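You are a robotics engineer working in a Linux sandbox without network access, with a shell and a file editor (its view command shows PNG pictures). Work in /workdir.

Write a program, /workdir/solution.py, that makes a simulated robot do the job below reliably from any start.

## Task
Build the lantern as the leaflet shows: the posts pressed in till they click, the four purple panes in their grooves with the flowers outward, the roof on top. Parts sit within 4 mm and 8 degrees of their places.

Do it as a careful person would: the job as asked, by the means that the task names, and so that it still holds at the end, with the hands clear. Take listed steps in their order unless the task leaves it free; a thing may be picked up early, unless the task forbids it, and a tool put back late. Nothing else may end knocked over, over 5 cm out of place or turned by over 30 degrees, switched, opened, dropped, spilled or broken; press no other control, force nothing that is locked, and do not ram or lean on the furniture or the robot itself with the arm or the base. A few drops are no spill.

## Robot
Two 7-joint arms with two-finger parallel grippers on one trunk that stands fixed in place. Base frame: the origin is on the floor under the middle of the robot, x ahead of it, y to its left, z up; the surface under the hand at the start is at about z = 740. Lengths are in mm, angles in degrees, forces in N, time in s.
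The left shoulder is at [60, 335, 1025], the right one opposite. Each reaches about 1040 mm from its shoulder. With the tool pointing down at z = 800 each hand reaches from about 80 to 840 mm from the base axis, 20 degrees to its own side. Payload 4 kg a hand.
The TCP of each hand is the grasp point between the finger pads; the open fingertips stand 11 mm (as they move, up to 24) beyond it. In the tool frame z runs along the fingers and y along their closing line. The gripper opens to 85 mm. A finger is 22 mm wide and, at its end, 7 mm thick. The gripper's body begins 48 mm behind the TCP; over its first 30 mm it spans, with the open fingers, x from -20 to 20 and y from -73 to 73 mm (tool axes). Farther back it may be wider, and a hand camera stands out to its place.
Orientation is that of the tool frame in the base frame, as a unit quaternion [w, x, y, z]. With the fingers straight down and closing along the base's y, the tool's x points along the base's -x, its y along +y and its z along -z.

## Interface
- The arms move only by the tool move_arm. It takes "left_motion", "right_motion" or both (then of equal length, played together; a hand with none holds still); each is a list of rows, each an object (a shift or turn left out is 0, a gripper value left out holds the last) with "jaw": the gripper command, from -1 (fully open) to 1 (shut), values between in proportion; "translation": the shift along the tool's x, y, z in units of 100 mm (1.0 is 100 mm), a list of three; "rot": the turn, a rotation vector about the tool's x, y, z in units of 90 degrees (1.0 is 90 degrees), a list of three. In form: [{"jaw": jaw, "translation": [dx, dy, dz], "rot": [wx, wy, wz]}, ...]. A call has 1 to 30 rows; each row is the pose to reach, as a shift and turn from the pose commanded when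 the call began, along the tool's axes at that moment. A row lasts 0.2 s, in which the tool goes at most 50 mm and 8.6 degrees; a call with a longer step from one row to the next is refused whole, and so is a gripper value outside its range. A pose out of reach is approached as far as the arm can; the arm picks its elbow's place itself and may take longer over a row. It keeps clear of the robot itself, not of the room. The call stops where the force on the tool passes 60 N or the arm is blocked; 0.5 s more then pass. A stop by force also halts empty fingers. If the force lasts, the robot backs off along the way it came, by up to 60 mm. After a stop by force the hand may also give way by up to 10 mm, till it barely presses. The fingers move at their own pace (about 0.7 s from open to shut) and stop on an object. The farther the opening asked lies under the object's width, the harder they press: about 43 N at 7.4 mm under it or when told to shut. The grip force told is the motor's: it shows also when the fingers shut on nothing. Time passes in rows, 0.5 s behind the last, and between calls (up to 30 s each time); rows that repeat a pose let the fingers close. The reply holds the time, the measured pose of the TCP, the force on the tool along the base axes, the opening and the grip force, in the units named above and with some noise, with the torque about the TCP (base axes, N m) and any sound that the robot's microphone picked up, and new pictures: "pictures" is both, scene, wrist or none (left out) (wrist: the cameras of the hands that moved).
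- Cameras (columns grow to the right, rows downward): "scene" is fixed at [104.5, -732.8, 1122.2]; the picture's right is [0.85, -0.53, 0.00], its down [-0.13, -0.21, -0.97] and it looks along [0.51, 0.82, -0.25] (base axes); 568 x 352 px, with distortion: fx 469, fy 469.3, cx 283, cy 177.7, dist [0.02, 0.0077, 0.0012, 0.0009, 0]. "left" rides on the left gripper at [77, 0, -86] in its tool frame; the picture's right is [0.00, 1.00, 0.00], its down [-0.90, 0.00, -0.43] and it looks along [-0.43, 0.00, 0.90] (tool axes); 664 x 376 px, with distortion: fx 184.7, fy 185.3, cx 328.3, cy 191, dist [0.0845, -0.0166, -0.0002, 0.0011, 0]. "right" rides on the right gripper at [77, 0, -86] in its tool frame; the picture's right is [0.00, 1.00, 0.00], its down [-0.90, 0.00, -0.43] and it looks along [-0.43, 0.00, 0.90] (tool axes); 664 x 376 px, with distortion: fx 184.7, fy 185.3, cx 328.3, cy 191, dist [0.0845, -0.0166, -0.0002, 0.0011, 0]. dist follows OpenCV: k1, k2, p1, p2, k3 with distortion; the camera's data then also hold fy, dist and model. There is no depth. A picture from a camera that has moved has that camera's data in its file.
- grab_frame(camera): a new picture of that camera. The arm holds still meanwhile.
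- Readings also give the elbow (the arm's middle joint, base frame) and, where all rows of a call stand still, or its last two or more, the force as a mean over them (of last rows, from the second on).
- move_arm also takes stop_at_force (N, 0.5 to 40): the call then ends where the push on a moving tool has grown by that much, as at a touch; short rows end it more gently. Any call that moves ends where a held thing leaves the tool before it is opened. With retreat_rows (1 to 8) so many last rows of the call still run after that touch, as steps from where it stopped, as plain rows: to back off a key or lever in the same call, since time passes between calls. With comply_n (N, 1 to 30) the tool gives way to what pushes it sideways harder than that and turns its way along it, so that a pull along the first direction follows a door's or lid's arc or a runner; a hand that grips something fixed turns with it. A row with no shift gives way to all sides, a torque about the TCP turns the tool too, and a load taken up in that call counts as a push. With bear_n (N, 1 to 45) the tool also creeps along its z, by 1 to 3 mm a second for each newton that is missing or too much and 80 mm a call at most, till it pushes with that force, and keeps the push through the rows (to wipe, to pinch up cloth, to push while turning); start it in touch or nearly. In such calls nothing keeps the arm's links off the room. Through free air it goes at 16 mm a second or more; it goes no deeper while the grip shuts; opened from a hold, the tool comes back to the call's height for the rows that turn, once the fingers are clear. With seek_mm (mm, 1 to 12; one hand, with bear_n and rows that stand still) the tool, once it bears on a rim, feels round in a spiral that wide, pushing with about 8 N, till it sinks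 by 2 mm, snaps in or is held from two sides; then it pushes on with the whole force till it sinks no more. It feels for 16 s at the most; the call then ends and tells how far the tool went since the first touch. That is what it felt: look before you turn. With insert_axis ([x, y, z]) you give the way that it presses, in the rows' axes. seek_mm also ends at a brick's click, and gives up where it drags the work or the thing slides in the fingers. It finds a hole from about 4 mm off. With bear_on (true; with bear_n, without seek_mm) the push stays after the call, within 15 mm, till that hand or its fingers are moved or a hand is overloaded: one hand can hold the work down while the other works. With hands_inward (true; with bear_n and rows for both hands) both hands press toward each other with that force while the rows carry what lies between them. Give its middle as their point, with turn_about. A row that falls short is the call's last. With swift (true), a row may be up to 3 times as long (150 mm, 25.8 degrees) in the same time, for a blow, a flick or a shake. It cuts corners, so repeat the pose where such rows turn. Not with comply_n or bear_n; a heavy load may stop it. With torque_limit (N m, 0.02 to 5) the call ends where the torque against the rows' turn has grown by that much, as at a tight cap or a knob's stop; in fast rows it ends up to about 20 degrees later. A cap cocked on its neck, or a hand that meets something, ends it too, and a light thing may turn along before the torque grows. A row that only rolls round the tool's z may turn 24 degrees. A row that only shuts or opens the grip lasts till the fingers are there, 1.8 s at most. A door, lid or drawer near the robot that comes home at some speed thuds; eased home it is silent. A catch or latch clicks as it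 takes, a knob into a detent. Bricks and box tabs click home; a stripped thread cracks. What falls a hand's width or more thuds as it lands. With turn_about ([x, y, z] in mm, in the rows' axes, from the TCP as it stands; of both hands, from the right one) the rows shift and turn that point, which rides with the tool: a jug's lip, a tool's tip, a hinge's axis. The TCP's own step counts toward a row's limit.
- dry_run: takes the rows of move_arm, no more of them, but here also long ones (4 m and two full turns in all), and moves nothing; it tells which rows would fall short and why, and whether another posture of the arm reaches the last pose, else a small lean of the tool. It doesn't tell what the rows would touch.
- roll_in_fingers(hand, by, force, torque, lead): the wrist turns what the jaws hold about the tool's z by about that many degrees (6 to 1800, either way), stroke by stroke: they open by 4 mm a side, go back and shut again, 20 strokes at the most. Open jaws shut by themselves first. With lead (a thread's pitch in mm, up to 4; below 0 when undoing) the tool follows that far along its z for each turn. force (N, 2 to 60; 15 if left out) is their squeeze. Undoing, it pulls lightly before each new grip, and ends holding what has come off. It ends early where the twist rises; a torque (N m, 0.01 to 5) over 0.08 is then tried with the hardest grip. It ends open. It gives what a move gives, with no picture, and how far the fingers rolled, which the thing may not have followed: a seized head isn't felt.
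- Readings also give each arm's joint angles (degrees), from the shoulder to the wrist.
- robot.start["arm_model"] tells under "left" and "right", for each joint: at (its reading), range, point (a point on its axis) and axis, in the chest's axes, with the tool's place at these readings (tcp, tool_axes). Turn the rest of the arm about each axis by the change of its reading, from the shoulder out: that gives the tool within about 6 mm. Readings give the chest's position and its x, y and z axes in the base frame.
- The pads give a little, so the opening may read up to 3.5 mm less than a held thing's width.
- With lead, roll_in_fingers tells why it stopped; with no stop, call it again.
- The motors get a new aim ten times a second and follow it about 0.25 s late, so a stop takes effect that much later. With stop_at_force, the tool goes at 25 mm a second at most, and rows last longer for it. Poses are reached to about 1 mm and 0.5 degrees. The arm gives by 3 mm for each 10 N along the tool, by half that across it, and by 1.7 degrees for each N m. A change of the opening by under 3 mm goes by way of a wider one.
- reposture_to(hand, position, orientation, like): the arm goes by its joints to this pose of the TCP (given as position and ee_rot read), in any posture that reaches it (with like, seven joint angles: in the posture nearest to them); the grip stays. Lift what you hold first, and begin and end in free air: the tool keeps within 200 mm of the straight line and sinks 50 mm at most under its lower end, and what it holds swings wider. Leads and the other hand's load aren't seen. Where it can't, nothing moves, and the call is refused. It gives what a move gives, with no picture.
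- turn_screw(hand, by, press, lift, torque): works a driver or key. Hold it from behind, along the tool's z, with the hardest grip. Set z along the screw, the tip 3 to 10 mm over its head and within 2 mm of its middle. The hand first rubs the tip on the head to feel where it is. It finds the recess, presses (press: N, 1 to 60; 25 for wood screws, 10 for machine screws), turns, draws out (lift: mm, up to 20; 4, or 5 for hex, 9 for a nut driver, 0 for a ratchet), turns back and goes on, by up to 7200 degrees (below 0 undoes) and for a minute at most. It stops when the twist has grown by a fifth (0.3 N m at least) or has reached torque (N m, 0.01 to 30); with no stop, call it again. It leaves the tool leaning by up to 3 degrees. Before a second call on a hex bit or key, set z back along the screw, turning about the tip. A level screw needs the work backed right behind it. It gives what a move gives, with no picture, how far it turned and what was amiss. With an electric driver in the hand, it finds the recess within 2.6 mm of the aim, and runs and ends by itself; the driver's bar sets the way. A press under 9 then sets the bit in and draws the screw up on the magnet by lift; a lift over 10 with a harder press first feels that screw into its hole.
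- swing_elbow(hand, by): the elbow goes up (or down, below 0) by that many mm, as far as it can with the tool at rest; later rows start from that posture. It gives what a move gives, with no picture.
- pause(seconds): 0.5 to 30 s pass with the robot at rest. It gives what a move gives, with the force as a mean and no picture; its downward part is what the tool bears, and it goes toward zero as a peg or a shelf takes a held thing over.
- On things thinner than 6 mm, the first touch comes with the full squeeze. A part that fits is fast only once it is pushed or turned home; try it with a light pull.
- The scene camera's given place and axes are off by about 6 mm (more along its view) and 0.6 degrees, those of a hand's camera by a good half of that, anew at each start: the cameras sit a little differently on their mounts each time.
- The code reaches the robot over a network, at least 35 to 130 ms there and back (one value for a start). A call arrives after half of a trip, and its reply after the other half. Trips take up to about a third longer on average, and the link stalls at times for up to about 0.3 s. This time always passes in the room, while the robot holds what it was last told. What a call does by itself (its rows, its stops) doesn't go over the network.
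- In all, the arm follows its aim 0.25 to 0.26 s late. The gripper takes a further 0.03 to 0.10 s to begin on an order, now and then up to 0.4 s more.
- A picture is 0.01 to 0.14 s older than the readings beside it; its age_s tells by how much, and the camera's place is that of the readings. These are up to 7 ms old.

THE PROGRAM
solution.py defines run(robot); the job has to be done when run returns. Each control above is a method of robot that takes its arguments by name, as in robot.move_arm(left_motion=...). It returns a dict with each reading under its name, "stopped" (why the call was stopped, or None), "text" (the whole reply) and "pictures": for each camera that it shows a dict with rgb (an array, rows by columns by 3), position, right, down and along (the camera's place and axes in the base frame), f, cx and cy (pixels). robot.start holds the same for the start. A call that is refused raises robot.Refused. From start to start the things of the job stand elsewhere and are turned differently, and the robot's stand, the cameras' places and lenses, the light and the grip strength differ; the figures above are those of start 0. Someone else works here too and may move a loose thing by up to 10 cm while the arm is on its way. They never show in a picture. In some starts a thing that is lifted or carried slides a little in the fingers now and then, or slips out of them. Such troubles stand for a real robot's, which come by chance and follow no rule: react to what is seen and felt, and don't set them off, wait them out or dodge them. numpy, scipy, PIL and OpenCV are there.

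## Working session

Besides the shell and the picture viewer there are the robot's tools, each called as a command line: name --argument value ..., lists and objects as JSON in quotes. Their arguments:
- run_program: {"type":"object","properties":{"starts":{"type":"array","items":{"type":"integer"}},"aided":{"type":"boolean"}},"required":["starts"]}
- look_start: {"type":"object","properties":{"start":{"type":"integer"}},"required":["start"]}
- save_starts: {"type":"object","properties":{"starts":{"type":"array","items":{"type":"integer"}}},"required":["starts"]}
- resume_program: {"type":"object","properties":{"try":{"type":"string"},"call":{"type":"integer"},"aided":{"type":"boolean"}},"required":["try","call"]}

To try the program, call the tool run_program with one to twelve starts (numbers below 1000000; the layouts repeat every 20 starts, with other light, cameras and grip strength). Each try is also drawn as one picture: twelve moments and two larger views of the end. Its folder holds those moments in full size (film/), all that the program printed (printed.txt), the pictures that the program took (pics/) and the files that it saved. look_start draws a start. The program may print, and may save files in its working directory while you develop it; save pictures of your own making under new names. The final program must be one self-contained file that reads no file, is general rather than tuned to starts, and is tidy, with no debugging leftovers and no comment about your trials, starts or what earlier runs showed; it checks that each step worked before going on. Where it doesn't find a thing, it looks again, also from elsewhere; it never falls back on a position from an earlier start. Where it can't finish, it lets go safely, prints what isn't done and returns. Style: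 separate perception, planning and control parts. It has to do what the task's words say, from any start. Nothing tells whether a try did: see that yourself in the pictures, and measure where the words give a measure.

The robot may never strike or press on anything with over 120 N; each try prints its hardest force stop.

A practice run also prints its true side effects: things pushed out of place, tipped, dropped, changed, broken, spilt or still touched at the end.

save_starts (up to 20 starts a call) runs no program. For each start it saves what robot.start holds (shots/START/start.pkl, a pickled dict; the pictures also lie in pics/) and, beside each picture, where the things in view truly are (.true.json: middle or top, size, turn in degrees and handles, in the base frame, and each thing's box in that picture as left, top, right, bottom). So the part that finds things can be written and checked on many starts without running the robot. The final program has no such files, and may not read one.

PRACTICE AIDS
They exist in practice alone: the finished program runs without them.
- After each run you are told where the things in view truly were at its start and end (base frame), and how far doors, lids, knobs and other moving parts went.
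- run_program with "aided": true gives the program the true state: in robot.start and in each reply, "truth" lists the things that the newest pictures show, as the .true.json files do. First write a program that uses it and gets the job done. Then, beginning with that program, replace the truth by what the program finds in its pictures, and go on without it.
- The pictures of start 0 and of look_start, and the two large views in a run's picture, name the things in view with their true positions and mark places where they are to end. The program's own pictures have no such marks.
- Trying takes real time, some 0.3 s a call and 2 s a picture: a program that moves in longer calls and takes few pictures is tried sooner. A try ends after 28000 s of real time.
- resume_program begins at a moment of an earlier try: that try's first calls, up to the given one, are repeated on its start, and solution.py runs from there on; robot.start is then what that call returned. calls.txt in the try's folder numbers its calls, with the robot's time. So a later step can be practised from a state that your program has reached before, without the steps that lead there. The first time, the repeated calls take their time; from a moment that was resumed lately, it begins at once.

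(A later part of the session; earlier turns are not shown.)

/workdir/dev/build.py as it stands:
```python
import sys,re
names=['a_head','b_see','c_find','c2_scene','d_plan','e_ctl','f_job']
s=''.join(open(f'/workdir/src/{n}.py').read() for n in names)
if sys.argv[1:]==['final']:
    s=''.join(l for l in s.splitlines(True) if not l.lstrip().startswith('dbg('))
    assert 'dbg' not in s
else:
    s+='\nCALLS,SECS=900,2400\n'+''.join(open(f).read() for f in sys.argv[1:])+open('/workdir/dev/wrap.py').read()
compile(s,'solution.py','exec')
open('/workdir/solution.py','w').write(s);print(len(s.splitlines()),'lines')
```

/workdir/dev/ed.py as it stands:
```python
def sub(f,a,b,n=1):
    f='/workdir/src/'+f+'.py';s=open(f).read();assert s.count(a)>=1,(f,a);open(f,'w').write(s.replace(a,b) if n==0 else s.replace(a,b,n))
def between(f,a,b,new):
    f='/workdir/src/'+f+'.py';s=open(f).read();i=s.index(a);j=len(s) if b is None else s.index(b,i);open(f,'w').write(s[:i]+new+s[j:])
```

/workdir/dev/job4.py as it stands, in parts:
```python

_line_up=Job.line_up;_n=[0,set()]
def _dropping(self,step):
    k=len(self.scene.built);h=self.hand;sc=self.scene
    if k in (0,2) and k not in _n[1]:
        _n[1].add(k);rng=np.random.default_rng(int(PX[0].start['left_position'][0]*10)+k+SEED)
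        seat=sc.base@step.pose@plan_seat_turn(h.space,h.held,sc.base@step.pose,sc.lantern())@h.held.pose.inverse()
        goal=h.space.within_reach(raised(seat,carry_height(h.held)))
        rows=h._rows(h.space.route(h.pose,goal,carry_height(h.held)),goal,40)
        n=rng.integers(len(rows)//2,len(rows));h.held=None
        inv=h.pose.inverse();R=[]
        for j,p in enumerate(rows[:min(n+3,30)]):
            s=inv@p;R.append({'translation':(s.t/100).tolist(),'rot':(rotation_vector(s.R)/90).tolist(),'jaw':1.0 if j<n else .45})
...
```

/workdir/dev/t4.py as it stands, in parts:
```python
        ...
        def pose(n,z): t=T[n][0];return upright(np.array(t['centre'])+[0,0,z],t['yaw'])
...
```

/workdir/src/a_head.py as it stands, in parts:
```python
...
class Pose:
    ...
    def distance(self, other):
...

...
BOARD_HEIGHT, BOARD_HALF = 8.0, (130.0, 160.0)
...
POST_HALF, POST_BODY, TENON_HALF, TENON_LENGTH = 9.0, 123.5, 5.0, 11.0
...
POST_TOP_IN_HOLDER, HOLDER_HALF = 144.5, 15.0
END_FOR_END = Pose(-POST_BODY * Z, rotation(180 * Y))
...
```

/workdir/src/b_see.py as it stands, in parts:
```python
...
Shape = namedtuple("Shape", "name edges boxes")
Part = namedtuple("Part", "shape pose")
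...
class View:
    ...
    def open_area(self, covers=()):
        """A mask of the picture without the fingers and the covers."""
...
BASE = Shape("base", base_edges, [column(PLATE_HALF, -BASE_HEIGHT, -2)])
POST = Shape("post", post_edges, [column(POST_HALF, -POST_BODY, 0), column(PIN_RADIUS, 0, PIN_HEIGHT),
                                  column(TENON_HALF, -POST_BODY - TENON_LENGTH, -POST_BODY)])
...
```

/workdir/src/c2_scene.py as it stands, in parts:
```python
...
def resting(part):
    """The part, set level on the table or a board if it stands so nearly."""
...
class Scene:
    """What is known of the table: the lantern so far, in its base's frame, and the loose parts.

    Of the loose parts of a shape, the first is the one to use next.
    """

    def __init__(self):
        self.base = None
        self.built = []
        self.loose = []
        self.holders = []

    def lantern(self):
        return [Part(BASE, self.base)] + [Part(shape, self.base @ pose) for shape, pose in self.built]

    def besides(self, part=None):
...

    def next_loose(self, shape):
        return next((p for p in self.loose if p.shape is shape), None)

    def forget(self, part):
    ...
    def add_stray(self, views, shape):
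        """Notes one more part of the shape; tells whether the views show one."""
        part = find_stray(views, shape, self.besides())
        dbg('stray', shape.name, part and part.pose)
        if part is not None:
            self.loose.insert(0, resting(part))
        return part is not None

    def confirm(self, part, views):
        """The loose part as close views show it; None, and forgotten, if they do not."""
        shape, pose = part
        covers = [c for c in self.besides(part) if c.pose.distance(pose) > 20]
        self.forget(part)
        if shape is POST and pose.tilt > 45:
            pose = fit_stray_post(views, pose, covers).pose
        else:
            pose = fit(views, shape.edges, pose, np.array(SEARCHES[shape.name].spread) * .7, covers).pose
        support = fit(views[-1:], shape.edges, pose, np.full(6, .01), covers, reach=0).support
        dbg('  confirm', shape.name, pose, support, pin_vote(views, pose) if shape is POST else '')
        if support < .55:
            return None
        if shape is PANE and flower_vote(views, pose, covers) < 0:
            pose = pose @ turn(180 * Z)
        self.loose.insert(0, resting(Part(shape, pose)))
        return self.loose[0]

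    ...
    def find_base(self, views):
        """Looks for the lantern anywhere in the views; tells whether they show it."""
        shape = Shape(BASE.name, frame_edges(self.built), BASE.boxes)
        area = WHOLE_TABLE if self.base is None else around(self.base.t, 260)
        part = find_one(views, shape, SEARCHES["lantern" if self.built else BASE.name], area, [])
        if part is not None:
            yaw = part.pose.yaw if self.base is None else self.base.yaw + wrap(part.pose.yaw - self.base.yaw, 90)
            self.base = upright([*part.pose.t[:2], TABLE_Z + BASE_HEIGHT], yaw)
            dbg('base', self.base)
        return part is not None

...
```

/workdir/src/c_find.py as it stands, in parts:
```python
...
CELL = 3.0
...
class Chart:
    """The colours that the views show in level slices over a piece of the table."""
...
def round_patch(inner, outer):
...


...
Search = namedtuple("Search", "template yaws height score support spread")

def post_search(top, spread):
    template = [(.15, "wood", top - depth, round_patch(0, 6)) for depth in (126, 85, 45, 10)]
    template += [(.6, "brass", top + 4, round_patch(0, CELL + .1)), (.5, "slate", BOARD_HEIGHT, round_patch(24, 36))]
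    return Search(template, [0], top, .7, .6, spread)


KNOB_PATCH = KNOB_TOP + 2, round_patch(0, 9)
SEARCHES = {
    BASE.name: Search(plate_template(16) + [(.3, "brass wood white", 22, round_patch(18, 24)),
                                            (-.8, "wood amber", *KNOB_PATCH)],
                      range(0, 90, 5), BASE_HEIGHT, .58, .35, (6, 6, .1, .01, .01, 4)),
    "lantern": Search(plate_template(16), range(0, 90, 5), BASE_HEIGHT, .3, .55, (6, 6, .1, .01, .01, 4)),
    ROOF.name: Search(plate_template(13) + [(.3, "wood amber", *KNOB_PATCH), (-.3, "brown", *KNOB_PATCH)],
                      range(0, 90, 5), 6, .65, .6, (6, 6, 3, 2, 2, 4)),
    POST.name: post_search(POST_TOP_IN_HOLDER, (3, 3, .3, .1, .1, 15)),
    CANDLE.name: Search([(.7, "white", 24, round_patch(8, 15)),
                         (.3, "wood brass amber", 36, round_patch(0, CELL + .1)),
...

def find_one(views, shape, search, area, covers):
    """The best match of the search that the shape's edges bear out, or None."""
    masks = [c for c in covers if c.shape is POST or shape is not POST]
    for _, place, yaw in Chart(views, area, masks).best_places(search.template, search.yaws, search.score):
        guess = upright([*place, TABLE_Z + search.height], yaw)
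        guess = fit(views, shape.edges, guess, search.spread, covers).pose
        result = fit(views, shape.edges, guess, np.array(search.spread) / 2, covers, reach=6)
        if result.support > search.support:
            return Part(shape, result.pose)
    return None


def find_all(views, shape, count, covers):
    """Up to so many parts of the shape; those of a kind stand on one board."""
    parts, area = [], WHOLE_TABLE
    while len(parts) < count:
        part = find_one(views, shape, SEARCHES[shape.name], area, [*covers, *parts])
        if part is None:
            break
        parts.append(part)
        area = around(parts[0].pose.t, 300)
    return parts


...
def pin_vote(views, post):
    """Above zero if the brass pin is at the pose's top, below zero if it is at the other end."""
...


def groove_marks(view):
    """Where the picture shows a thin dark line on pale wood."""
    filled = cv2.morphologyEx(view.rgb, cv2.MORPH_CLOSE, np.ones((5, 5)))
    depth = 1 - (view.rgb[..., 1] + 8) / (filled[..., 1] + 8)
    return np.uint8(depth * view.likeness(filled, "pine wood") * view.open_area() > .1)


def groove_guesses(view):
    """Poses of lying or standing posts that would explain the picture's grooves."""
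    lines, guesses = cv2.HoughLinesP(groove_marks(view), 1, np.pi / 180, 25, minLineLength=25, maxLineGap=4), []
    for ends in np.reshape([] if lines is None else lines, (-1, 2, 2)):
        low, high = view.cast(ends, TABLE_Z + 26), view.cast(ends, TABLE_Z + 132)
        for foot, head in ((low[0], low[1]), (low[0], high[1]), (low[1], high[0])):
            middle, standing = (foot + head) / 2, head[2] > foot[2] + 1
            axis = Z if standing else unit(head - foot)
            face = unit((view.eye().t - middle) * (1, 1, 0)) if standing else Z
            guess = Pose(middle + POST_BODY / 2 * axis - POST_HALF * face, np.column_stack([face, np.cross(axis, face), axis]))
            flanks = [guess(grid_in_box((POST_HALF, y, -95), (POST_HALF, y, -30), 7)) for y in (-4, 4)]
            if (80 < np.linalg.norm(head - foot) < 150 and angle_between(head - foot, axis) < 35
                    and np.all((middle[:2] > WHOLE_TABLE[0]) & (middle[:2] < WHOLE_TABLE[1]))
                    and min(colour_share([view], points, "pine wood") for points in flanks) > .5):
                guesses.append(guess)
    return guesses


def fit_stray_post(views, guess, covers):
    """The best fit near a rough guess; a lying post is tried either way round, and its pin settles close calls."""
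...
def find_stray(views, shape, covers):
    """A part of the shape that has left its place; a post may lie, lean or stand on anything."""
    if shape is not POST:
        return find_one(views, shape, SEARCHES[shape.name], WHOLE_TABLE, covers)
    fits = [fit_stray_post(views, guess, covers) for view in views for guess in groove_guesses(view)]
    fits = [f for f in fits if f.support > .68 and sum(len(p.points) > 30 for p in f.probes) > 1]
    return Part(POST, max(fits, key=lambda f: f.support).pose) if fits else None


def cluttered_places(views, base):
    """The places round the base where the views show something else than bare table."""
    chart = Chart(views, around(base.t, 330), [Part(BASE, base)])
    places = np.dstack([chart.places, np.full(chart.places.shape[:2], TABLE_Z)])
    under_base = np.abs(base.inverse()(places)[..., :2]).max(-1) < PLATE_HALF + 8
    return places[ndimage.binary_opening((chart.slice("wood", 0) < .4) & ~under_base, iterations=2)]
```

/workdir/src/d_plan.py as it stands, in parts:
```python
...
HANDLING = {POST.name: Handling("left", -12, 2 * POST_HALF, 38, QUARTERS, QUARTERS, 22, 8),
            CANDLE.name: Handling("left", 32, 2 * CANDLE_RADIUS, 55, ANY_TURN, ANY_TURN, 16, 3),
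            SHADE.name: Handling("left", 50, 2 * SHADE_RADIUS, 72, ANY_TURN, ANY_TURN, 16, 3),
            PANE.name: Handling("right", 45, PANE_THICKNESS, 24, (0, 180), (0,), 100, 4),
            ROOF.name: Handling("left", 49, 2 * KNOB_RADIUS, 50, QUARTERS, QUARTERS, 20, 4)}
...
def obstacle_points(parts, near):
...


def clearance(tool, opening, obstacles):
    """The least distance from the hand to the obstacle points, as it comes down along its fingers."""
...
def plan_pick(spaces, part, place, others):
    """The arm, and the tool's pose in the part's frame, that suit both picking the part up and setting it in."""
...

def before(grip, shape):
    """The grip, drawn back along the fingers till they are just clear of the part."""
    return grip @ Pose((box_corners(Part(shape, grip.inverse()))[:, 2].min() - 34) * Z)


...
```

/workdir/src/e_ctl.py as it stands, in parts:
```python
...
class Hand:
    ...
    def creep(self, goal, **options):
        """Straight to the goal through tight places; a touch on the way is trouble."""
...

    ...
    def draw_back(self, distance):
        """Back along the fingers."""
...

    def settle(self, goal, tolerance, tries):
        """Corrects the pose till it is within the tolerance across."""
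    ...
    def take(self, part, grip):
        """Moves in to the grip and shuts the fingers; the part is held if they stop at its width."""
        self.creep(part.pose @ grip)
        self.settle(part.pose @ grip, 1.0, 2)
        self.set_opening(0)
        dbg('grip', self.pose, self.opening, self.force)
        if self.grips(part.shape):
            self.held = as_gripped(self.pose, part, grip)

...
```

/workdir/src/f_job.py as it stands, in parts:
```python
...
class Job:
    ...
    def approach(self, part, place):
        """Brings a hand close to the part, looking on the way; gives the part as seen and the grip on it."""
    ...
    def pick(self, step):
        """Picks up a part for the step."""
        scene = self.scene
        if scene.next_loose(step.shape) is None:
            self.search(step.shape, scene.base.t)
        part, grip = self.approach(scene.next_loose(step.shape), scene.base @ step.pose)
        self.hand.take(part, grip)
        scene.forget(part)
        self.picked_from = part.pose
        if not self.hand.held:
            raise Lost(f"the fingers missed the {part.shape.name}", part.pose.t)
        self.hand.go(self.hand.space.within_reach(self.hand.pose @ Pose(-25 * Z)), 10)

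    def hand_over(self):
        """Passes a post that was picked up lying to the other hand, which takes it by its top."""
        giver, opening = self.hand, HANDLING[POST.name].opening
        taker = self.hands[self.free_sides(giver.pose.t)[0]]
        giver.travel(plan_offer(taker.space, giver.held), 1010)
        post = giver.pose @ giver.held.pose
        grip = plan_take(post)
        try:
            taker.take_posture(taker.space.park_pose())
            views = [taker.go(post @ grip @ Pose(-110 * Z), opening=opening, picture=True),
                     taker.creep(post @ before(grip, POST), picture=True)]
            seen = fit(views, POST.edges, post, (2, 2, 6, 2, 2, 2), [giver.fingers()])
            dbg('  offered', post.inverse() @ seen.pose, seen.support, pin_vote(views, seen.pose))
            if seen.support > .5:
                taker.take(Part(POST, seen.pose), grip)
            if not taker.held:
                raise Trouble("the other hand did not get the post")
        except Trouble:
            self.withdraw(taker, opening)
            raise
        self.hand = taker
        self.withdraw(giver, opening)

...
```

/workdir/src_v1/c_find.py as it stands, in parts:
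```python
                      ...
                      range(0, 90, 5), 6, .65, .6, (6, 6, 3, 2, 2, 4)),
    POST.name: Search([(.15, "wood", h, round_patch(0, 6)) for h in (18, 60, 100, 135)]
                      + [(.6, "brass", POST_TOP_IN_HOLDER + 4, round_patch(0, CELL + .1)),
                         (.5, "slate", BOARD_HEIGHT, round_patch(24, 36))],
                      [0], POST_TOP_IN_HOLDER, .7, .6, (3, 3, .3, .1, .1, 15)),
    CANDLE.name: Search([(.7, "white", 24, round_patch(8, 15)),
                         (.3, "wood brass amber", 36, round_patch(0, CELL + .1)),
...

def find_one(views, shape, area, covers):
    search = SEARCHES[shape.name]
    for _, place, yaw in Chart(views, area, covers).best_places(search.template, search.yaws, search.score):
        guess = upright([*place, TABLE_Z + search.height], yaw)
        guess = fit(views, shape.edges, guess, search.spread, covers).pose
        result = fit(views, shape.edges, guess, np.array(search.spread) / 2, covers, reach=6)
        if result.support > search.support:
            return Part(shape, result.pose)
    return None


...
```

```bash
cd /workdir/dev; python3 - <<'E'
from ed import *
sub('c_find','''def groove_marks(view):''','''def groove_marks(view, covers):''')
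sub('c_find','''view.open_area() > .1)''','''view.open_area(covers) > .1)''')
sub('c_find','''def groove_guesses(view):''','''def groove_guesses(view, known):''')
sub('c_find','''explain the picture's grooves."""
    lines, guesses = cv2.HoughLinesP(groove_marks(view), 1, np.pi / 180, 25, minLineLength=25, maxLineGap=4), []
''','''explain the grooves that the known posts do not."""
    lines = cv2.HoughLinesP(groove_marks(view, known), 1, np.pi / 180, 25, minLineLength=25, maxLineGap=4)
    guesses = []
''')
between('c_find','    fits = [fit_stray_post(views, guess','\n\ndef cluttered','''    known, middle = [c for c in covers if c.shape is POST], -POST_BODY / 2 * Z
    fits = [fit_stray_post(views, guess, covers) for view in views for guess in groove_guesses(view, known)]
    fits = [f for f in fits if f.support > .68 and sum(len(p.points) > 30 for p in f.probes) > 1
            and all(np.linalg.norm(f.pose(middle) - post.pose(middle)) > 16 for post in known)]
    return Part(POST, max(fits, key=lambda f: f.support + .3 * pin_vote(views, f.pose)).pose) if fits else None
''')
between('c_find','''\n\ndef post_search(''','KNOB_PATCH =','')
sub('c_find','''    POST.name: post_search(POST_TOP_IN_HOLDER, (3, 3, .3, .1, .1, 15)),
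''','''    POST.name: Search([(.15, "wood", h, round_patch(0, 6)) for h in (18, 60, 100, 135)]
                      + [(.6, "brass", POST_TOP_IN_HOLDER + 4, round_patch(0, CELL + .1)),
                         (.5, "slate", BOARD_HEIGHT, round_patch(24, 36))],
                      [0], POST_TOP_IN_HOLDER, .7, .6, (3, 3, .3, .1, .1, 15)),
''')
sub('c_find','''def find_one(views, shape, search, area, covers):
    """The best match of the search that the shape's edges bear out, or None."""
    masks = [c for c in covers if c.shape is POST or shape is not POST]
    for _, place, yaw in Chart(views, area, masks)''','''def find_one(views, shape, area, covers):
    """The best match of the shape's template that its edges bear out, or None."""
    search = SEARCHES[shape.name]
    for _, place, yaw in Chart(views, area, covers)''')
sub('c_find','find_one(views, shape, SEARCHES[shape.name], ','find_one(views, shape, ',0)
sub('c2_scene','''Shape(BASE.name, frame_edges''','''Shape("lantern" if self.built else BASE.name, frame_edges''')
sub('c2_scene','''SEARCHES["lantern" if self.built else BASE.name], ''','')
sub('c2_scene','''        self.holders = []

''','''        self.holders = []
        self.search_views = []

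''')
sub('c2_scene','''            self.loose.insert(0, resting(part))
''','''            self.loose.insert(0, resting(part))
            self.search_views = views
''')
sub('c2_scene','fit_stray_post(views, pose','fit_stray_post(self.search_views + views, pose')
sub('c2_scene','''    def next_loose(self, shape):
        return next((p for p in self.loose if p.shape is shape), None)
''','''    def loose_of(self, shape):
        return [p for p in self.loose if p.shape is shape]
''')
sub('c2_scene','Of the loose parts of a shape, the first is the one to use next.','The loose parts are listed in the order in which they are best used.')
sub('d_plan','''def before(grip''','''def has_room(spaces, part, place, others):
    """Whether a hand gets at the part without touching the others."""
    _, grip = plan_pick(spaces, part, place, others)
    return clearance(part.pose @ grip, HANDLING[part.shape.name].opening, obstacle_points(others, part.pose.t)) > 1


def before(grip''')
sub('f_job','''        scene = self.scene
        if scene.next_loose(step.shape) is None:
            self.search(step.shape, scene.base.t)
        part, grip = self.approach(scene.next_loose(step.shape), scene.base @ step.pose)
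''','''        scene, place = self.scene, self.scene.base @ step.pose
        if not scene.loose_of(step.shape):
            self.search(step.shape, place.t)
        parts = scene.loose_of(step.shape)
        part = next((p for p in parts if has_room(self.spaces, p, place, scene.besides(p))), parts[0])
        part, grip = self.approach(part, place)
''')
sub('e_ctl','''        self.creep(part.pose @ grip)
        self.settle(part.pose @ grip, 1.0, 2)
''','''        goal = part.pose @ grip
        try:
            self.creep(goal)
            self.settle(goal, 1.0, 2)
        except Trouble:
            if self.pose.distance(goal) > 7:
                raise
            self.draw_back(1.5)
''')
sub('e_ctl','''        """Moves in to the grip and shuts the fingers; the part is held if they stop at its width."""''','''        """Moves in to the grip, or nearly, and shuts the fingers; the part is held if they stop at its width."""''')
E
sed -n '/^# How to look/,/^SEARCHES/p' ../src/c_find.py; python3 - <<'E'
import pickle,numpy as np
log=pickle.load(open('/workdir/runs/013_start7/log.pkl','rb'));last=None
for i,(m,kw,o) in enumerate(log):
    for t in o.get('truth') or []:
        if t['name']=='purple pane' and abs(t['centre'][0]-553)<10 and t['centre']!=last: last=t['centre'];print(i,last)
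E
grep -E 'DROP|stray|confirm|grip' ../runs/013_start7/dbg.txt | cut -c1-100 | sed -n 4,8p; sed -i 's/SEED=0/SEED=1/' job4.py; python3 build.py /workdir/dev/job4.py
```

```text
# How to look for a shape: its colour template, the yaws to try, the height of its origin over
# the table, the least score and support, and how far off a match may be.
Search = namedtuple("Search", "template yaws height score support spread")
KNOB_PATCH = KNOB_TOP + 2, round_patch(0, 9)
SEARCHES = {
0 [554.0, -177.0, 812.0]
31 [551.0, -181.0, 812.0]
[31 97] DROP ([ 512.7  -13.3 1039.8] y-107.5 t179.9)
[38 119] stray post ([ 593.6 -104.1  757. ] y-129.5 t87.6)
[40 132]   confirm post ([ 594.4 -105.3  757.6] y-142.0 t86.8) 0.96 0.0
[43 141]   confirm post ([ 595.5 -105.9  755.5] y-149.7 t86.4) 0.87 0.0
[46 146] grip ([510.9 -62.4 768.8] y152.5 t173.0) 18.1 [-0.29 -0.06  0.67]
1755 lines
```

```bash
cd /workdir/dev; python3 - <<'E'
from ed import *
sub('f_job','''            if seen.support > .5:
                taker''','''            if pin_vote(views, seen.pose) < 0:
                giver.held = Part(POST, giver.held.pose @ END_FOR_END)
            elif seen.support > .5:
                taker''')
E
python3 build.py
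```

```text
1737 lines
```

run_program --starts '[45,55,53,58,59,60,61,62,63,64,65,66]' --aided true

```text
start 45: the program ran to its end; ended at 510 s after 185 calls; force stops 0; side effects: none; picture: runs/014_start45/film.png
truly, at the start (base frame, mm): lantern base middle [518.0, -72.0, 751.0], turned 25.0 degrees; battery candle middle [681.0, 411.0, 768.0], turned -70.0 degrees; amber shade middle [448.0, 367.0, 778.0], turned 136.0 degrees; purple pane middle [486.0, -325.0, 812.0], turned -85.0 degrees; purple pane middle [558.0, -348.0, 812.0], turned -85.0 degrees; purple pane middle [625.0, -312.0, 812.0], turned -85.0 degrees; purple pane middle [698.0, -336.0, 812.0], turned -85.0 degrees; lantern roof middle [665.0, 290.0, 771.0], turned -90.0 degrees; grooved post middle [470.0, 290.0, 821.0], turned -90.0 degrees; grooved post middle [470.0, 215.0, 821.0], turned -90.0 degrees; grooved post middle [545.0, 290.0, 821.0], turned -90.0 degrees; grooved post middle [545.0, 215.0, 821.0], turned -90.0 degrees; pane board middle [606.0, -367.0, 754.0], turned -85.0 degrees; post board middle [590.0, 310.0, 750.0], turned -90.0 degrees
truly, at the end (base frame, mm): lantern base middle [519.0, -73.0, 751.0], turned 25.0 degrees; purple pane middle [577.0, -47.0, 818.0], turned 115.0 degrees; purple pane middle [545.0, -132.0, 818.0], turned 25.0 degrees; purple pane middle [492.0, -13.0, 818.0], turned -155.0 degrees; purple pane middle [460.0, -99.0, 818.0], turned -65.0 degrees; lantern roof middle [519.0, -72.0, 905.0], turned -155.0 degrees; grooved post middle [487.0, -158.0, 818.0], turned -155.0 degrees; grooved post middle [604.0, -104.0, 818.0], turned -155.0 degrees; grooved post middle [433.0, -41.0, 818.0], turned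 -155.0 degrees; pane board middle [605.0, -367.0, 754.0], turned -85.0 degrees
Trouble with a candle: the candle is not where it was.
The lantern is built.

start 55: the program ran to its end; ended at 546 s after 204 calls; force stops 0; side effects: none; picture: runs/014_start55/film.png
truly, at the start (base frame, mm): lantern base middle [520.0, 10.0, 751.0], turned 75.0 degrees; battery candle middle [543.0, 547.0, 765.0], turned -110.0 degrees; amber shade middle [619.0, 560.0, 774.0], turned -43.0 degrees; purple pane middle [472.0, -216.0, 812.0], turned -92.0 degrees; purple pane middle [541.0, -249.0, 812.0], turned -92.0 degrees; purple pane middle [612.0, -221.0, 812.0], turned -92.0 degrees; purple pane middle [681.0, -254.0, 812.0], turned -92.0 degrees; lantern roof middle [684.0, 390.0, 771.0], turned -76.0 degrees; grooved post middle [480.0, 386.0, 821.0], turned -90.0 degrees; grooved post middle [481.0, 311.0, 821.0], turned -90.0 degrees; grooved post middle [555.0, 386.0, 821.0], turned -90.0 degrees; grooved post middle [556.0, 311.0, 821.0], turned -90.0 degrees; pane board middle [585.0, -273.0, 754.0], turned -92.0 degrees; post board middle [600.0, 407.0, 750.0], turned -90.0 degrees
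truly, at the end (base frame, mm): lantern base middle [520.0, 9.0, 751.0], turned 76.0 degrees; amber shade middle [520.0, 10.0, 788.0], turned -73.0 degrees; purple pane middle [582.0, -8.0, 818.0], turned 75.0 degrees; purple pane middle [537.0, 72.0, 818.0], turned 166.0 degrees; purple pane middle [503.0, -53.0, 818.0], turned -14.0 degrees; lantern roof middle [520.0, 8.0, 905.0], turned -104.0 degrees; grooved post middle [566.0, -70.0, 818.0], turned -105.0 degrees; grooved post middle [598.0, 55.0, 818.0], turned -105.0 degrees; grooved post middle [441.0, -37.0, 818.0], turned -104.0 degrees; post board middle [600.0, 407.0, 750.0], turned -90.0 degrees
Trouble with a roof: the roof left the fingers.
The lantern is built.

start 53: the program ran to its end; ended at 496 s after 197 calls; force stops 0; side effects: none; picture: runs/014_start53/film.png
truly, at the start (base frame, mm): lantern base middle [446.0, 46.0, 751.0], turned -150.0 degrees; battery candle middle [375.0, 432.0, 768.0], turned 140.0 degrees; amber shade middle [445.0, 370.0, 778.0], turned 22.0 degrees; purple pane middle [385.0, -285.0, 812.0], turned -87.0 degrees; purple pane middle [457.0, -311.0, 812.0], turned -87.0 degrees; purple pane middle [525.0, -277.0, 812.0], turned -87.0 degrees; purple pane middle [597.0, -303.0, 812.0], turned -87.0 degrees; lantern roof middle [641.0, 356.0, 771.0], turned -89.0 degrees; grooved post middle [384.0, 292.0, 821.0], turned -82.0 degrees; grooved post middle [395.0, 218.0, 821.0], turned -82.0 degrees; grooved post middle [459.0, 302.0, 821.0], turned -82.0 degrees; grooved post middle [469.0, 228.0, 821.0], turned -82.0 degrees; pane board middle [503.0, -331.0, 754.0], turned -87.0 degrees; post board middle [500.0, 328.0, 750.0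], turned -82.0 degrees; lantern leaflet middle [825.0, -23.0, 873.0], turned -86.0 degrees
truly, at the end (base frame, mm): lantern base middle [445.0, 44.0, 751.0], turned -150.0 degrees; purple pane middle [502.0, 75.0, 818.0], turned 120.0 degrees; purple pane middle [477.0, -12.0, 818.0], turned 30.0 degrees; purple pane middle [414.0, 101.0, 818.0], turned -150.0 degrees; purple pane middle [389.0, 13.0, 818.0], turned -60.0 degrees; lantern roof middle [446.0, 44.0, 905.0], turned -150.0 degrees; grooved post middle [533.0, 20.0, 818.0], turned -150.0 degrees; grooved post middle [421.0, -44.0, 818.0], turned -150.0 degrees; grooved post middle [470.0, 132.0, 818.0], turned -149.0 degrees; grooved post middle [357.0, 68.0, 818.0], turned -150.0 degrees; post board middle [500.0, 328.0, 750.0], turned -82.0 degrees; pane board middle [503.0, -331.0, 754.0], turned -87.0 degrees
The lantern is built.

start 58: the program ran to its end; ended at 488 s after 187 calls; force stops 0; side effects: none; picture: runs/014_start58/film.png
truly, at the start (base frame, mm): lantern base middle [538.0, 13.0, 751.0], turned -51.0 degrees; battery candle middle [384.0, 57.0, 760.0], turned -93.0 degrees; amber shade middle [551.0, 375.0, 778.0], turned 178.0 degrees; purple pane middle [446.0, -219.0, 812.0], turned -97.0 degrees; purple pane middle [513.0, -257.0, 812.0], turned -97.0 degrees; purple pane middle [586.0, -235.0, 812.0], turned -97.0 degrees; purple pane middle [652.0, -273.0, 812.0], turned -97.0 degrees; lantern roof middle [687.0, 372.0, 771.0], turned -179.0 degrees; grooved post middle [450.0, 314.0, 821.0], turned -90.0 degrees; grooved post middle [450.0, 239.0, 821.0], turned -90.0 degrees; grooved post middle [525.0, 315.0, 821.0], turned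 -90.0 degrees; grooved post middle [525.0, 240.0, 821.0], turned -90.0 degrees; pane board middle [555.0, -284.0, 754.0], turned -97.0 degrees; post board middle [570.0, 335.0, 750.0], turned -90.0 degrees
truly, at the end (base frame, mm): lantern base middle [538.0, 13.0, 751.0], turned -51.0 degrees; amber shade middle [539.0, 13.0, 788.0], turned 127.0 degrees; purple pane middle [579.0, -38.0, 818.0], turned 39.0 degrees; purple pane middle [498.0, 63.0, 818.0], turned -141.0 degrees; lantern roof middle [538.0, 14.0, 905.0], turned 129.0 degrees; grooved post middle [629.0, 4.0, 818.0], turned -141.0 degrees; grooved post middle [529.0, -78.0, 818.0], turned -141.0 degrees; grooved post middle [547.0, 104.0, 818.0], turned -141.0 degrees; grooved post middle [448.0, 22.0, 818.0], turned -141.0 degrees; post board middle [570.0, 335.0, 750.0], turned -90.0 degrees; pane board middle [555.0, -284.0, 754.0], turned -97.0 degrees
The lantern is built.

start 59: the program ran to its end; ended at 485 s after 181 calls; force stops 0; side effects: none; picture: runs/014_start59/film.png
truly, at the start (base frame, mm): lantern base middle [498.0, 32.0, 751.0], turned -147.0 degrees; battery candle middle [308.0, 337.0, 760.0], turned 111.0 degrees; amber shade middle [472.0, 495.0, 778.0], turned 111.0 degrees; purple pane middle [366.0, -209.0, 812.0], turned -90.0 degrees; purple pane middle [436.0, -239.0, 812.0], turned -90.0 degrees; purple pane middle [506.0, -209.0, 812.0], turned -90.0 degrees; purple pane middle [576.0, -239.0, 812.0], turned -90.0 degrees; lantern roof middle [595.0, 345.0, 771.0], turned 103.0 degrees; grooved post middle [376.0, 351.0, 821.0], turned -90.0 degrees; grooved post middle [376.0, 276.0, 821.0], turned -90.0 degrees; grooved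 post middle [451.0, 351.0, 821.0], turned -90.0 degrees; grooved post middle [451.0, 276.0, 821.0], turned -90.0 degrees; pane board middle [481.0, -261.0, 754.0], turned -90.0 degrees; post board middle [496.0, 370.0, 750.0], turned -90.0 degrees; lantern leaflet middle [798.0, -59.0, 873.0], turned -92.0 degrees
truly, at the end (base frame, mm): lantern base middle [497.0, 32.0, 751.0], turned -146.0 degrees; purple pane middle [552.0, 67.0, 818.0], turned 123.0 degrees; purple pane middle [532.0, -22.0, 818.0], turned 34.0 degrees; purple pane middle [462.0, 87.0, 818.0], turned -146.0 degrees; purple pane middle [443.0, -3.0, 818.0], turned -56.0 degrees; lantern roof middle [498.0, 32.0, 905.0], turned 34.0 degrees; grooved post middle [479.0, -57.0, 818.0], turned -146.0 degrees; grooved post middle [587.0, 14.0, 818.0], turned -146.0 degrees; grooved post middle [408.0, 50.0, 818.0], turned -146.0 degrees; grooved post middle [515.0, 122.0, 818.0], turned -146.0 degrees; post board middle [496.0, 370.0, 750.0], turned -90.0 degrees; pane board middle [481.0, -261.0, 754.0], turned -90.0 degrees
The lantern is built.

start 60: the program ran to its end; ended at 981 s after 359 calls; force stops 0; side effects: none; picture: runs/014_start60/film.png
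truly, at the start (base frame, mm): lantern base middle [542.0, 14.0, 751.0], turned -49.0 degrees; battery candle middle [382.0, 110.0, 760.0], turned -68.0 degrees; amber shade middle [611.0, 491.0, 778.0], turned 146.0 degrees; purple pane middle [434.0, -230.0, 812.0], turned -98.0 degrees; purple pane middle [500.0, -269.0, 812.0], turned -98.0 degrees; purple pane middle [573.0, -248.0, 812.0], turned -98.0 degrees; purple pane middle [638.0, -287.0, 812.0], turned -98.0 degrees; lantern roof middle [643.0, 267.0, 771.0], turned -5.0 degrees; grooved post middle [414.0, 372.0, 821.0], turned -97.0 degrees; grooved post middle [405.0, 297.0, 821.0], turned -97.0 degrees; grooved post middle [488.0, 363.0, 821.0], turned -97.0 degrees; grooved post middle [480.0, 288.0, 821.0], turned -97.0 degrees; pane board middle [542.0, -297.0, 754.0], turned -98.0 degrees; post board middle [536.0, 377.0, 750.0], turned -97.0 degrees; lantern leaflet middle [870.0, -33.0, 873.0], turned -85.0 degrees
truly, at the end (base frame, mm): lantern base middle [513.0, 48.0, 751.0], turned -36.0 degrees; battery candle middle [513.0, 48.0, 778.0], turned -59.0 degrees; amber shade middle [512.0, 48.0, 788.0], turned 110.0 degrees; purple pane middle [550.0, 99.0, 904.0], turned 140.0 degrees; purple pane middle [500.0, -269.0, 812.0], turned -98.0 degrees; purple pane middle [573.0, -248.0, 812.0], turned -98.0 degrees; purple pane middle [638.0, -287.0, 812.0], turned -98.0 degrees; lantern roof middle [643.0, 267.0, 771.0], turned -5.0 degrees; grooved post middle [528.0, -43.0, 818.0], turned -125.0 degrees; grooved post middle [603.0, 62.0, 818.0], turned -126.0 degrees; grooved post middle [423.0, 33.0, 818.0], turned -126.0 degrees; grooved post middle [499.0, 138.0, 818.0],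 turned -126.0 degrees; post board middle [536.0, 377.0, 750.0], turned -97.0 degrees; pane board middle [542.0, -297.0, 754.0], turned -98.0 degrees
Trouble with a pane: the pane is not in its place.
Trouble with a pane: the pane does not go in.
Trouble with a pane: the pane does not go in.
Trouble with a pane: the pane is not in its place.
Trouble with a pane: the pane does not go in.
Trouble with a pane: the pane does not go in.
Stopped: the pane does not go in.
Not done; not yet in the lantern: pane, pane, pane, pane, roof.

start 61: the program ran to its end; ended at 530 s after 207 calls; force stops 0; side effects: none; picture: runs/014_start61/film.png
truly, at the start (base frame, mm): lantern base middle [364.0, 18.0, 751.0], turned -66.0 degrees; battery candle middle [365.0, 437.0, 768.0], turned -61.0 degrees; amber shade middle [461.0, 449.0, 778.0], turned 25.0 degrees; purple pane middle [328.0, -217.0, 812.0], turned -98.0 degrees; purple pane middle [393.0, -257.0, 812.0], turned -98.0 degrees; purple pane middle [467.0, -237.0, 812.0], turned -98.0 degrees; purple pane middle [531.0, -277.0, 812.0], turned -98.0 degrees; lantern roof middle [532.0, 261.0, 771.0], turned -100.0 degrees; grooved post middle [339.0, 360.0, 821.0], turned -95.0 degrees; grooved post middle [333.0, 286.0, 821.0], turned -95.0 degrees; grooved post middle [414.0, 354.0, 821.0], turned -95.0 degrees; grooved post middle [408.0, 279.0, 821.0], turned -95.0 degrees; pane board middle [435.0, -286.0, 754.0], turned -98.0 degrees; post board middle [460.0, 370.0, 750.0], turned -95.0 degrees; lantern leaflet middle [795.0, 24.0, 873.0], turned -77.0 degrees
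truly, at the end (base frame, mm): lantern base middle [363.0, 19.0, 751.0], turned -66.0 degrees; amber shade middle [363.0, 20.0, 788.0], turned -42.0 degrees; purple pane middle [422.0, 45.0, 818.0], turned 114.0 degrees; purple pane middle [389.0, -40.0, 818.0], turned 24.0 degrees; purple pane middle [338.0, 78.0, 818.0], turned -156.0 degrees; purple pane middle [304.0, -6.0, 818.0], turned -66.0 degrees; lantern roof middle [362.0, 19.0, 905.0], turned -156.0 degrees; grooved post middle [331.0, -66.0, 818.0], turned -156.0 degrees; grooved post middle [448.0, -13.0, 818.0], turned -156.0 degrees; grooved post middle [278.0, 52.0, 818.0], turned -156.0 degrees; post board middle [460.0, 370.0, 750.0], turned -95.0 degrees; pane board middle [435.0, -286.0, 754.0], turned -98.0 degrees
The lantern is built.

start 62: the program ran to its end; ended at 895 s after 301 calls; force stops 0; side effects: none; picture: runs/014_start62/film.png
truly, at the start (base frame, mm): lantern base middle [603.0, -23.0, 751.0], turned 33.0 degrees; battery candle middle [650.0, 141.0, 760.0], turned -113.0 degrees; amber shade middle [670.0, 242.0, 778.0], turned -21.0 degrees; purple pane middle [475.0, -331.0, 812.0], turned -83.0 degrees; purple pane middle [548.0, -352.0, 812.0], turned -83.0 degrees; purple pane middle [614.0, -314.0, 812.0], turned -83.0 degrees; purple pane middle [687.0, -336.0, 812.0], turned -83.0 degrees; lantern roof middle [715.0, 408.0, 771.0], turned -85.0 degrees; grooved post middle [484.0, 313.0, 821.0], turned -94.0 degrees; grooved post middle [479.0, 238.0, 821.0], turned -94.0 degrees; grooved post middle [559.0, 309.0, 821.0], turned -94.0 degrees; grooved post middle [554.0, 234.0, 821.0], turned -94.0 degrees; pane board middle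 [596.0, -369.0, 754.0], turned -83.0 degrees; post board middle [605.0, 326.0, 750.0], turned -94.0 degrees
truly, at the end (base frame, mm): lantern base middle [569.0, -18.0, 751.0], turned 27.0 degrees; battery candle middle [569.0, -19.0, 778.0], turned 64.0 degrees; amber shade middle [570.0, -19.0, 788.0], turned -69.0 degrees; purple pane middle [628.0, 10.0, 818.0], turned 117.0 degrees; purple pane middle [548.0, -352.0, 812.0], turned -83.0 degrees; purple pane middle [614.0, -314.0, 812.0], turned -83.0 degrees; purple pane middle [687.0, -336.0, 812.0], turned -83.0 degrees; lantern roof middle [715.0, 408.0, 771.0], turned -85.0 degrees; grooved post middle [541.0, -105.0, 818.0], turned -153.0 degrees; grooved post middle [656.0, -46.0, 818.0], turned -153.0 degrees; grooved post middle [483.0, 10.0, 818.0], turned -153.0 degrees; grooved post middle [598.0, 69.0, 818.0], turned -153.0 degrees; pane board middle [596.0, -369.0, 754.0], turned -83.0 degrees
Trouble with a pane: the pane is not in its place.
Trouble with a pane: the pane is not in its place.
Trouble with a pane: the pane is not in its place.
Trouble with a pane: the pane does not go in.
Trouble with a pane: the pane is not in its place.
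Trouble with a pane: the pane is not in its place.
Stopped: the pane is not in its place.
Not done; not yet in the lantern: pane, pane, pane, pane, roof.

start 63: the program ran to its end; ended at 652 s after 259 calls; force stops 0; side effects: none; picture: runs/014_start63/film.png
truly, at the start (base frame, mm): lantern base middle [581.0, 117.0, 751.0], turned 48.0 degrees; battery candle middle [488.0, 280.0, 760.0], turned 29.0 degrees; amber shade middle [526.0, 673.0, 770.0], turned -167.0 degrees; purple pane middle [507.0, -129.0, 812.0], turned -100.0 degrees; purple pane middle [571.0, -171.0, 812.0], turned -100.0 degrees; purple pane middle [645.0, -154.0, 812.0], turned -100.0 degrees; purple pane middle [709.0, -197.0, 812.0], turned -100.0 degrees; lantern roof middle [734.0, 497.0, 771.0], turned 152.0 degrees; grooved post middle [470.0, 440.0, 821.0], turned -90.0 degrees; grooved post middle [470.0, 365.0, 821.0], turned -90.0 degrees; grooved post middle [545.0, 440.0, 821.0], turned -90.0 degrees; grooved post middle [545.0, 365.0, 821.0], turned -90.0 degrees; pane board middle [612.0, -202.0, 754.0], turned -100.0 degrees; post board middle [590.0, 460.0, 750.0], turned -90.0 degrees
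truly, at the end (base frame, mm): lantern base middle [510.0, 78.0, 751.0], turned 51.0 degrees; purple pane middle [559.0, 37.0, 818.0], turned 51.0 degrees; purple pane middle [551.0, 128.0, 818.0], turned 140.0 degrees; purple pane middle [469.0, 29.0, 818.0], turned -40.0 degrees; purple pane middle [461.0, 120.0, 818.0], turned -129.0 degrees; lantern roof middle [511.0, 78.0, 905.0], turned 141.0 degrees; grooved post middle [519.0, -13.0, 818.0], turned -129.0 degrees; grooved post middle [601.0, 87.0, 818.0], turned -130.0 degrees; grooved post middle [419.0, 69.0, 818.0], turned -130.0 degrees; post board middle [590.0, 460.0, 750.0], turned -90.0 degrees
Trouble with a pane: the pane is not in its place.
Trouble with a roof: the roof left the fingers.
The lantern is built.

start 64: the program ran to its end; ended at 528 s after 214 calls; force stops 0; side effects: none; picture: runs/014_start64/film.png
truly, at the start (base frame, mm): lantern base middle [515.0, -31.0, 751.0], turned -101.0 degrees; battery candle middle [545.0, 453.0, 760.0], turned 22.0 degrees; amber shade middle [625.0, 123.0, 778.0], turned 49.0 degrees; purple pane middle [496.0, -255.0, 812.0], turned -105.0 degrees; purple pane middle [556.0, -302.0, 812.0], turned -105.0 degrees; purple pane middle [632.0, -290.0, 812.0], turned -105.0 degrees; purple pane middle [692.0, -337.0, 812.0], turned -105.0 degrees; lantern roof middle [707.0, 312.0, 771.0], turned 179.0 degrees; grooved post middle [467.0, 228.0, 821.0], turned -93.0 degrees; grooved post middle [463.0, 153.0, 821.0], turned -93.0 degrees; grooved post middle [541.0, 224.0, 821.0], turned -93.0 degrees; grooved post middle [537.0, 149.0, 821.0], turned -93.0 degrees; post board middle [588.0, 241.0, 750.0], turned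 -93.0 degrees; pane board middle [595.0, -335.0, 754.0], turned -105.0 degrees
truly, at the end (base frame, mm): lantern base middle [517.0, -32.0, 751.0], turned -101.0 degrees; amber shade middle [518.0, -32.0, 788.0], turned 99.0 degrees; purple pane middle [580.0, -45.0, 818.0], turned 79.0 degrees; purple pane middle [530.0, 31.0, 818.0], turned 169.0 degrees; purple pane middle [504.0, -96.0, 818.0], turned -10.0 degrees; purple pane middle [454.0, -20.0, 818.0], turned -101.0 degrees; lantern roof middle [516.0, -32.0, 905.0], turned 169.0 degrees; grooved post middle [568.0, -108.0, 818.0], turned -100.0 degrees; grooved post middle [465.0, 43.0, 818.0], turned -100.0 degrees; grooved post middle [441.0, -84.0, 818.0], turned -100.0 degrees; pane board middle [595.0, -335.0, 754.0], turned -104.0 degrees
The lantern is built.

start 65: the program ran to its end; ended at 511 s after 183 calls; force stops 0; side effects: none; picture: runs/014_start65/film.png
truly, at the start (base frame, mm): lantern base middle [518.0, -72.0, 751.0], turned 25.0 degrees; battery candle middle [681.0, 411.0, 768.0], turned -70.0 degrees; amber shade middle [448.0, 367.0, 778.0], turned 136.0 degrees; purple pane middle [486.0, -325.0, 812.0], turned -85.0 degrees; purple pane middle [558.0, -348.0, 812.0], turned -85.0 degrees; purple pane middle [625.0, -312.0, 812.0], turned -85.0 degrees; purple pane middle [698.0, -336.0, 812.0], turned -85.0 degrees; lantern roof middle [665.0, 290.0, 771.0], turned -90.0 degrees; grooved post middle [470.0, 290.0, 821.0], turned -90.0 degrees; grooved post middle [470.0, 215.0, 821.0], turned -90.0 degrees; grooved post middle [545.0, 290.0, 821.0], turned -90.0 degrees; grooved post middle [545.0, 215.0, 821.0], turned -90.0 degrees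; pane board middle [606.0, -367.0, 754.0], turned -85.0 degrees; post board middle [590.0, 310.0, 750.0], turned -90.0 degrees
truly, at the end (base frame, mm): lantern base middle [518.0, -73.0, 751.0], turned 25.0 degrees; amber shade middle [518.0, -72.0, 788.0], turned 71.0 degrees; purple pane middle [544.0, -132.0, 818.0], turned 25.0 degrees; purple pane middle [491.0, -14.0, 818.0], turned -155.0 degrees; purple pane middle [459.0, -99.0, 818.0], turned -65.0 degrees; lantern roof middle [517.0, -73.0, 905.0], turned -155.0 degrees; grooved post middle [486.0, -158.0, 818.0], turned -155.0 degrees; grooved post middle [603.0, -104.0, 818.0], turned -156.0 degrees; grooved post middle [432.0, -41.0, 818.0], turned -155.0 degrees; pane board middle [605.0, -367.0, 754.0], turned -85.0 degrees
The lantern is built.

start 66: the program ran to its end; ended at 494 s after 184 calls; force stops 0; side effects: none; picture: runs/014_start66/film.png
truly, at the start (base frame, mm): lantern base middle [425.0, 7.0, 751.0], turned -145.0 degrees; battery candle middle [462.0, 487.0, 768.0], turned -98.0 degrees; amber shade middle [372.0, 555.0, 770.0], turned -67.0 degrees; purple pane middle [352.0, -231.0, 812.0], turned -91.0 degrees; purple pane middle [422.0, -262.0, 812.0], turned -91.0 degrees; purple pane middle [492.0, -234.0, 812.0], turned -91.0 degrees; purple pane middle [562.0, -265.0, 812.0], turned -91.0 degrees; lantern roof middle [525.0, 239.0, 771.0], turned -66.0 degrees; grooved post middle [314.0, 339.0, 821.0], turned -90.0 degrees; grooved post middle [314.0, 264.0, 821.0], turned -90.0 degrees; grooved post middle [389.0, 338.0, 821.0], turned -90.0 degrees; grooved post middle [389.0, 263.0, 821.0], turned -90.0 degrees; pane board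 middle [467.0, -286.0, 754.0], turned -91.0 degrees; lantern leaflet middle [796.0, 48.0, 873.0], turned -96.0 degrees; post board middle [434.0, 358.0, 750.0], turned -90.0 degrees
truly, at the end (base frame, mm): lantern base middle [426.0, 6.0, 751.0], turned -145.0 degrees; amber shade middle [427.0, 6.0, 788.0], turned -151.0 degrees; purple pane middle [462.0, -47.0, 818.0], turned 36.0 degrees; purple pane middle [389.0, 59.0, 818.0], turned -144.0 degrees; purple pane middle [373.0, -30.0, 818.0], turned -55.0 degrees; lantern roof middle [426.0, 6.0, 905.0], turned -145.0 degrees; grooved post middle [410.0, -84.0, 818.0], turned -145.0 degrees; grooved post middle [515.0, -9.0, 818.0], turned -145.0 degrees; grooved post middle [336.0, 21.0, 818.0], turned -145.0 degrees; post board middle [434.0, 358.0, 750.0], turned -90.0 degrees; pane board middle [467.0, -286.0, 754.0], turned -91.0 degrees
The lantern is built.
```

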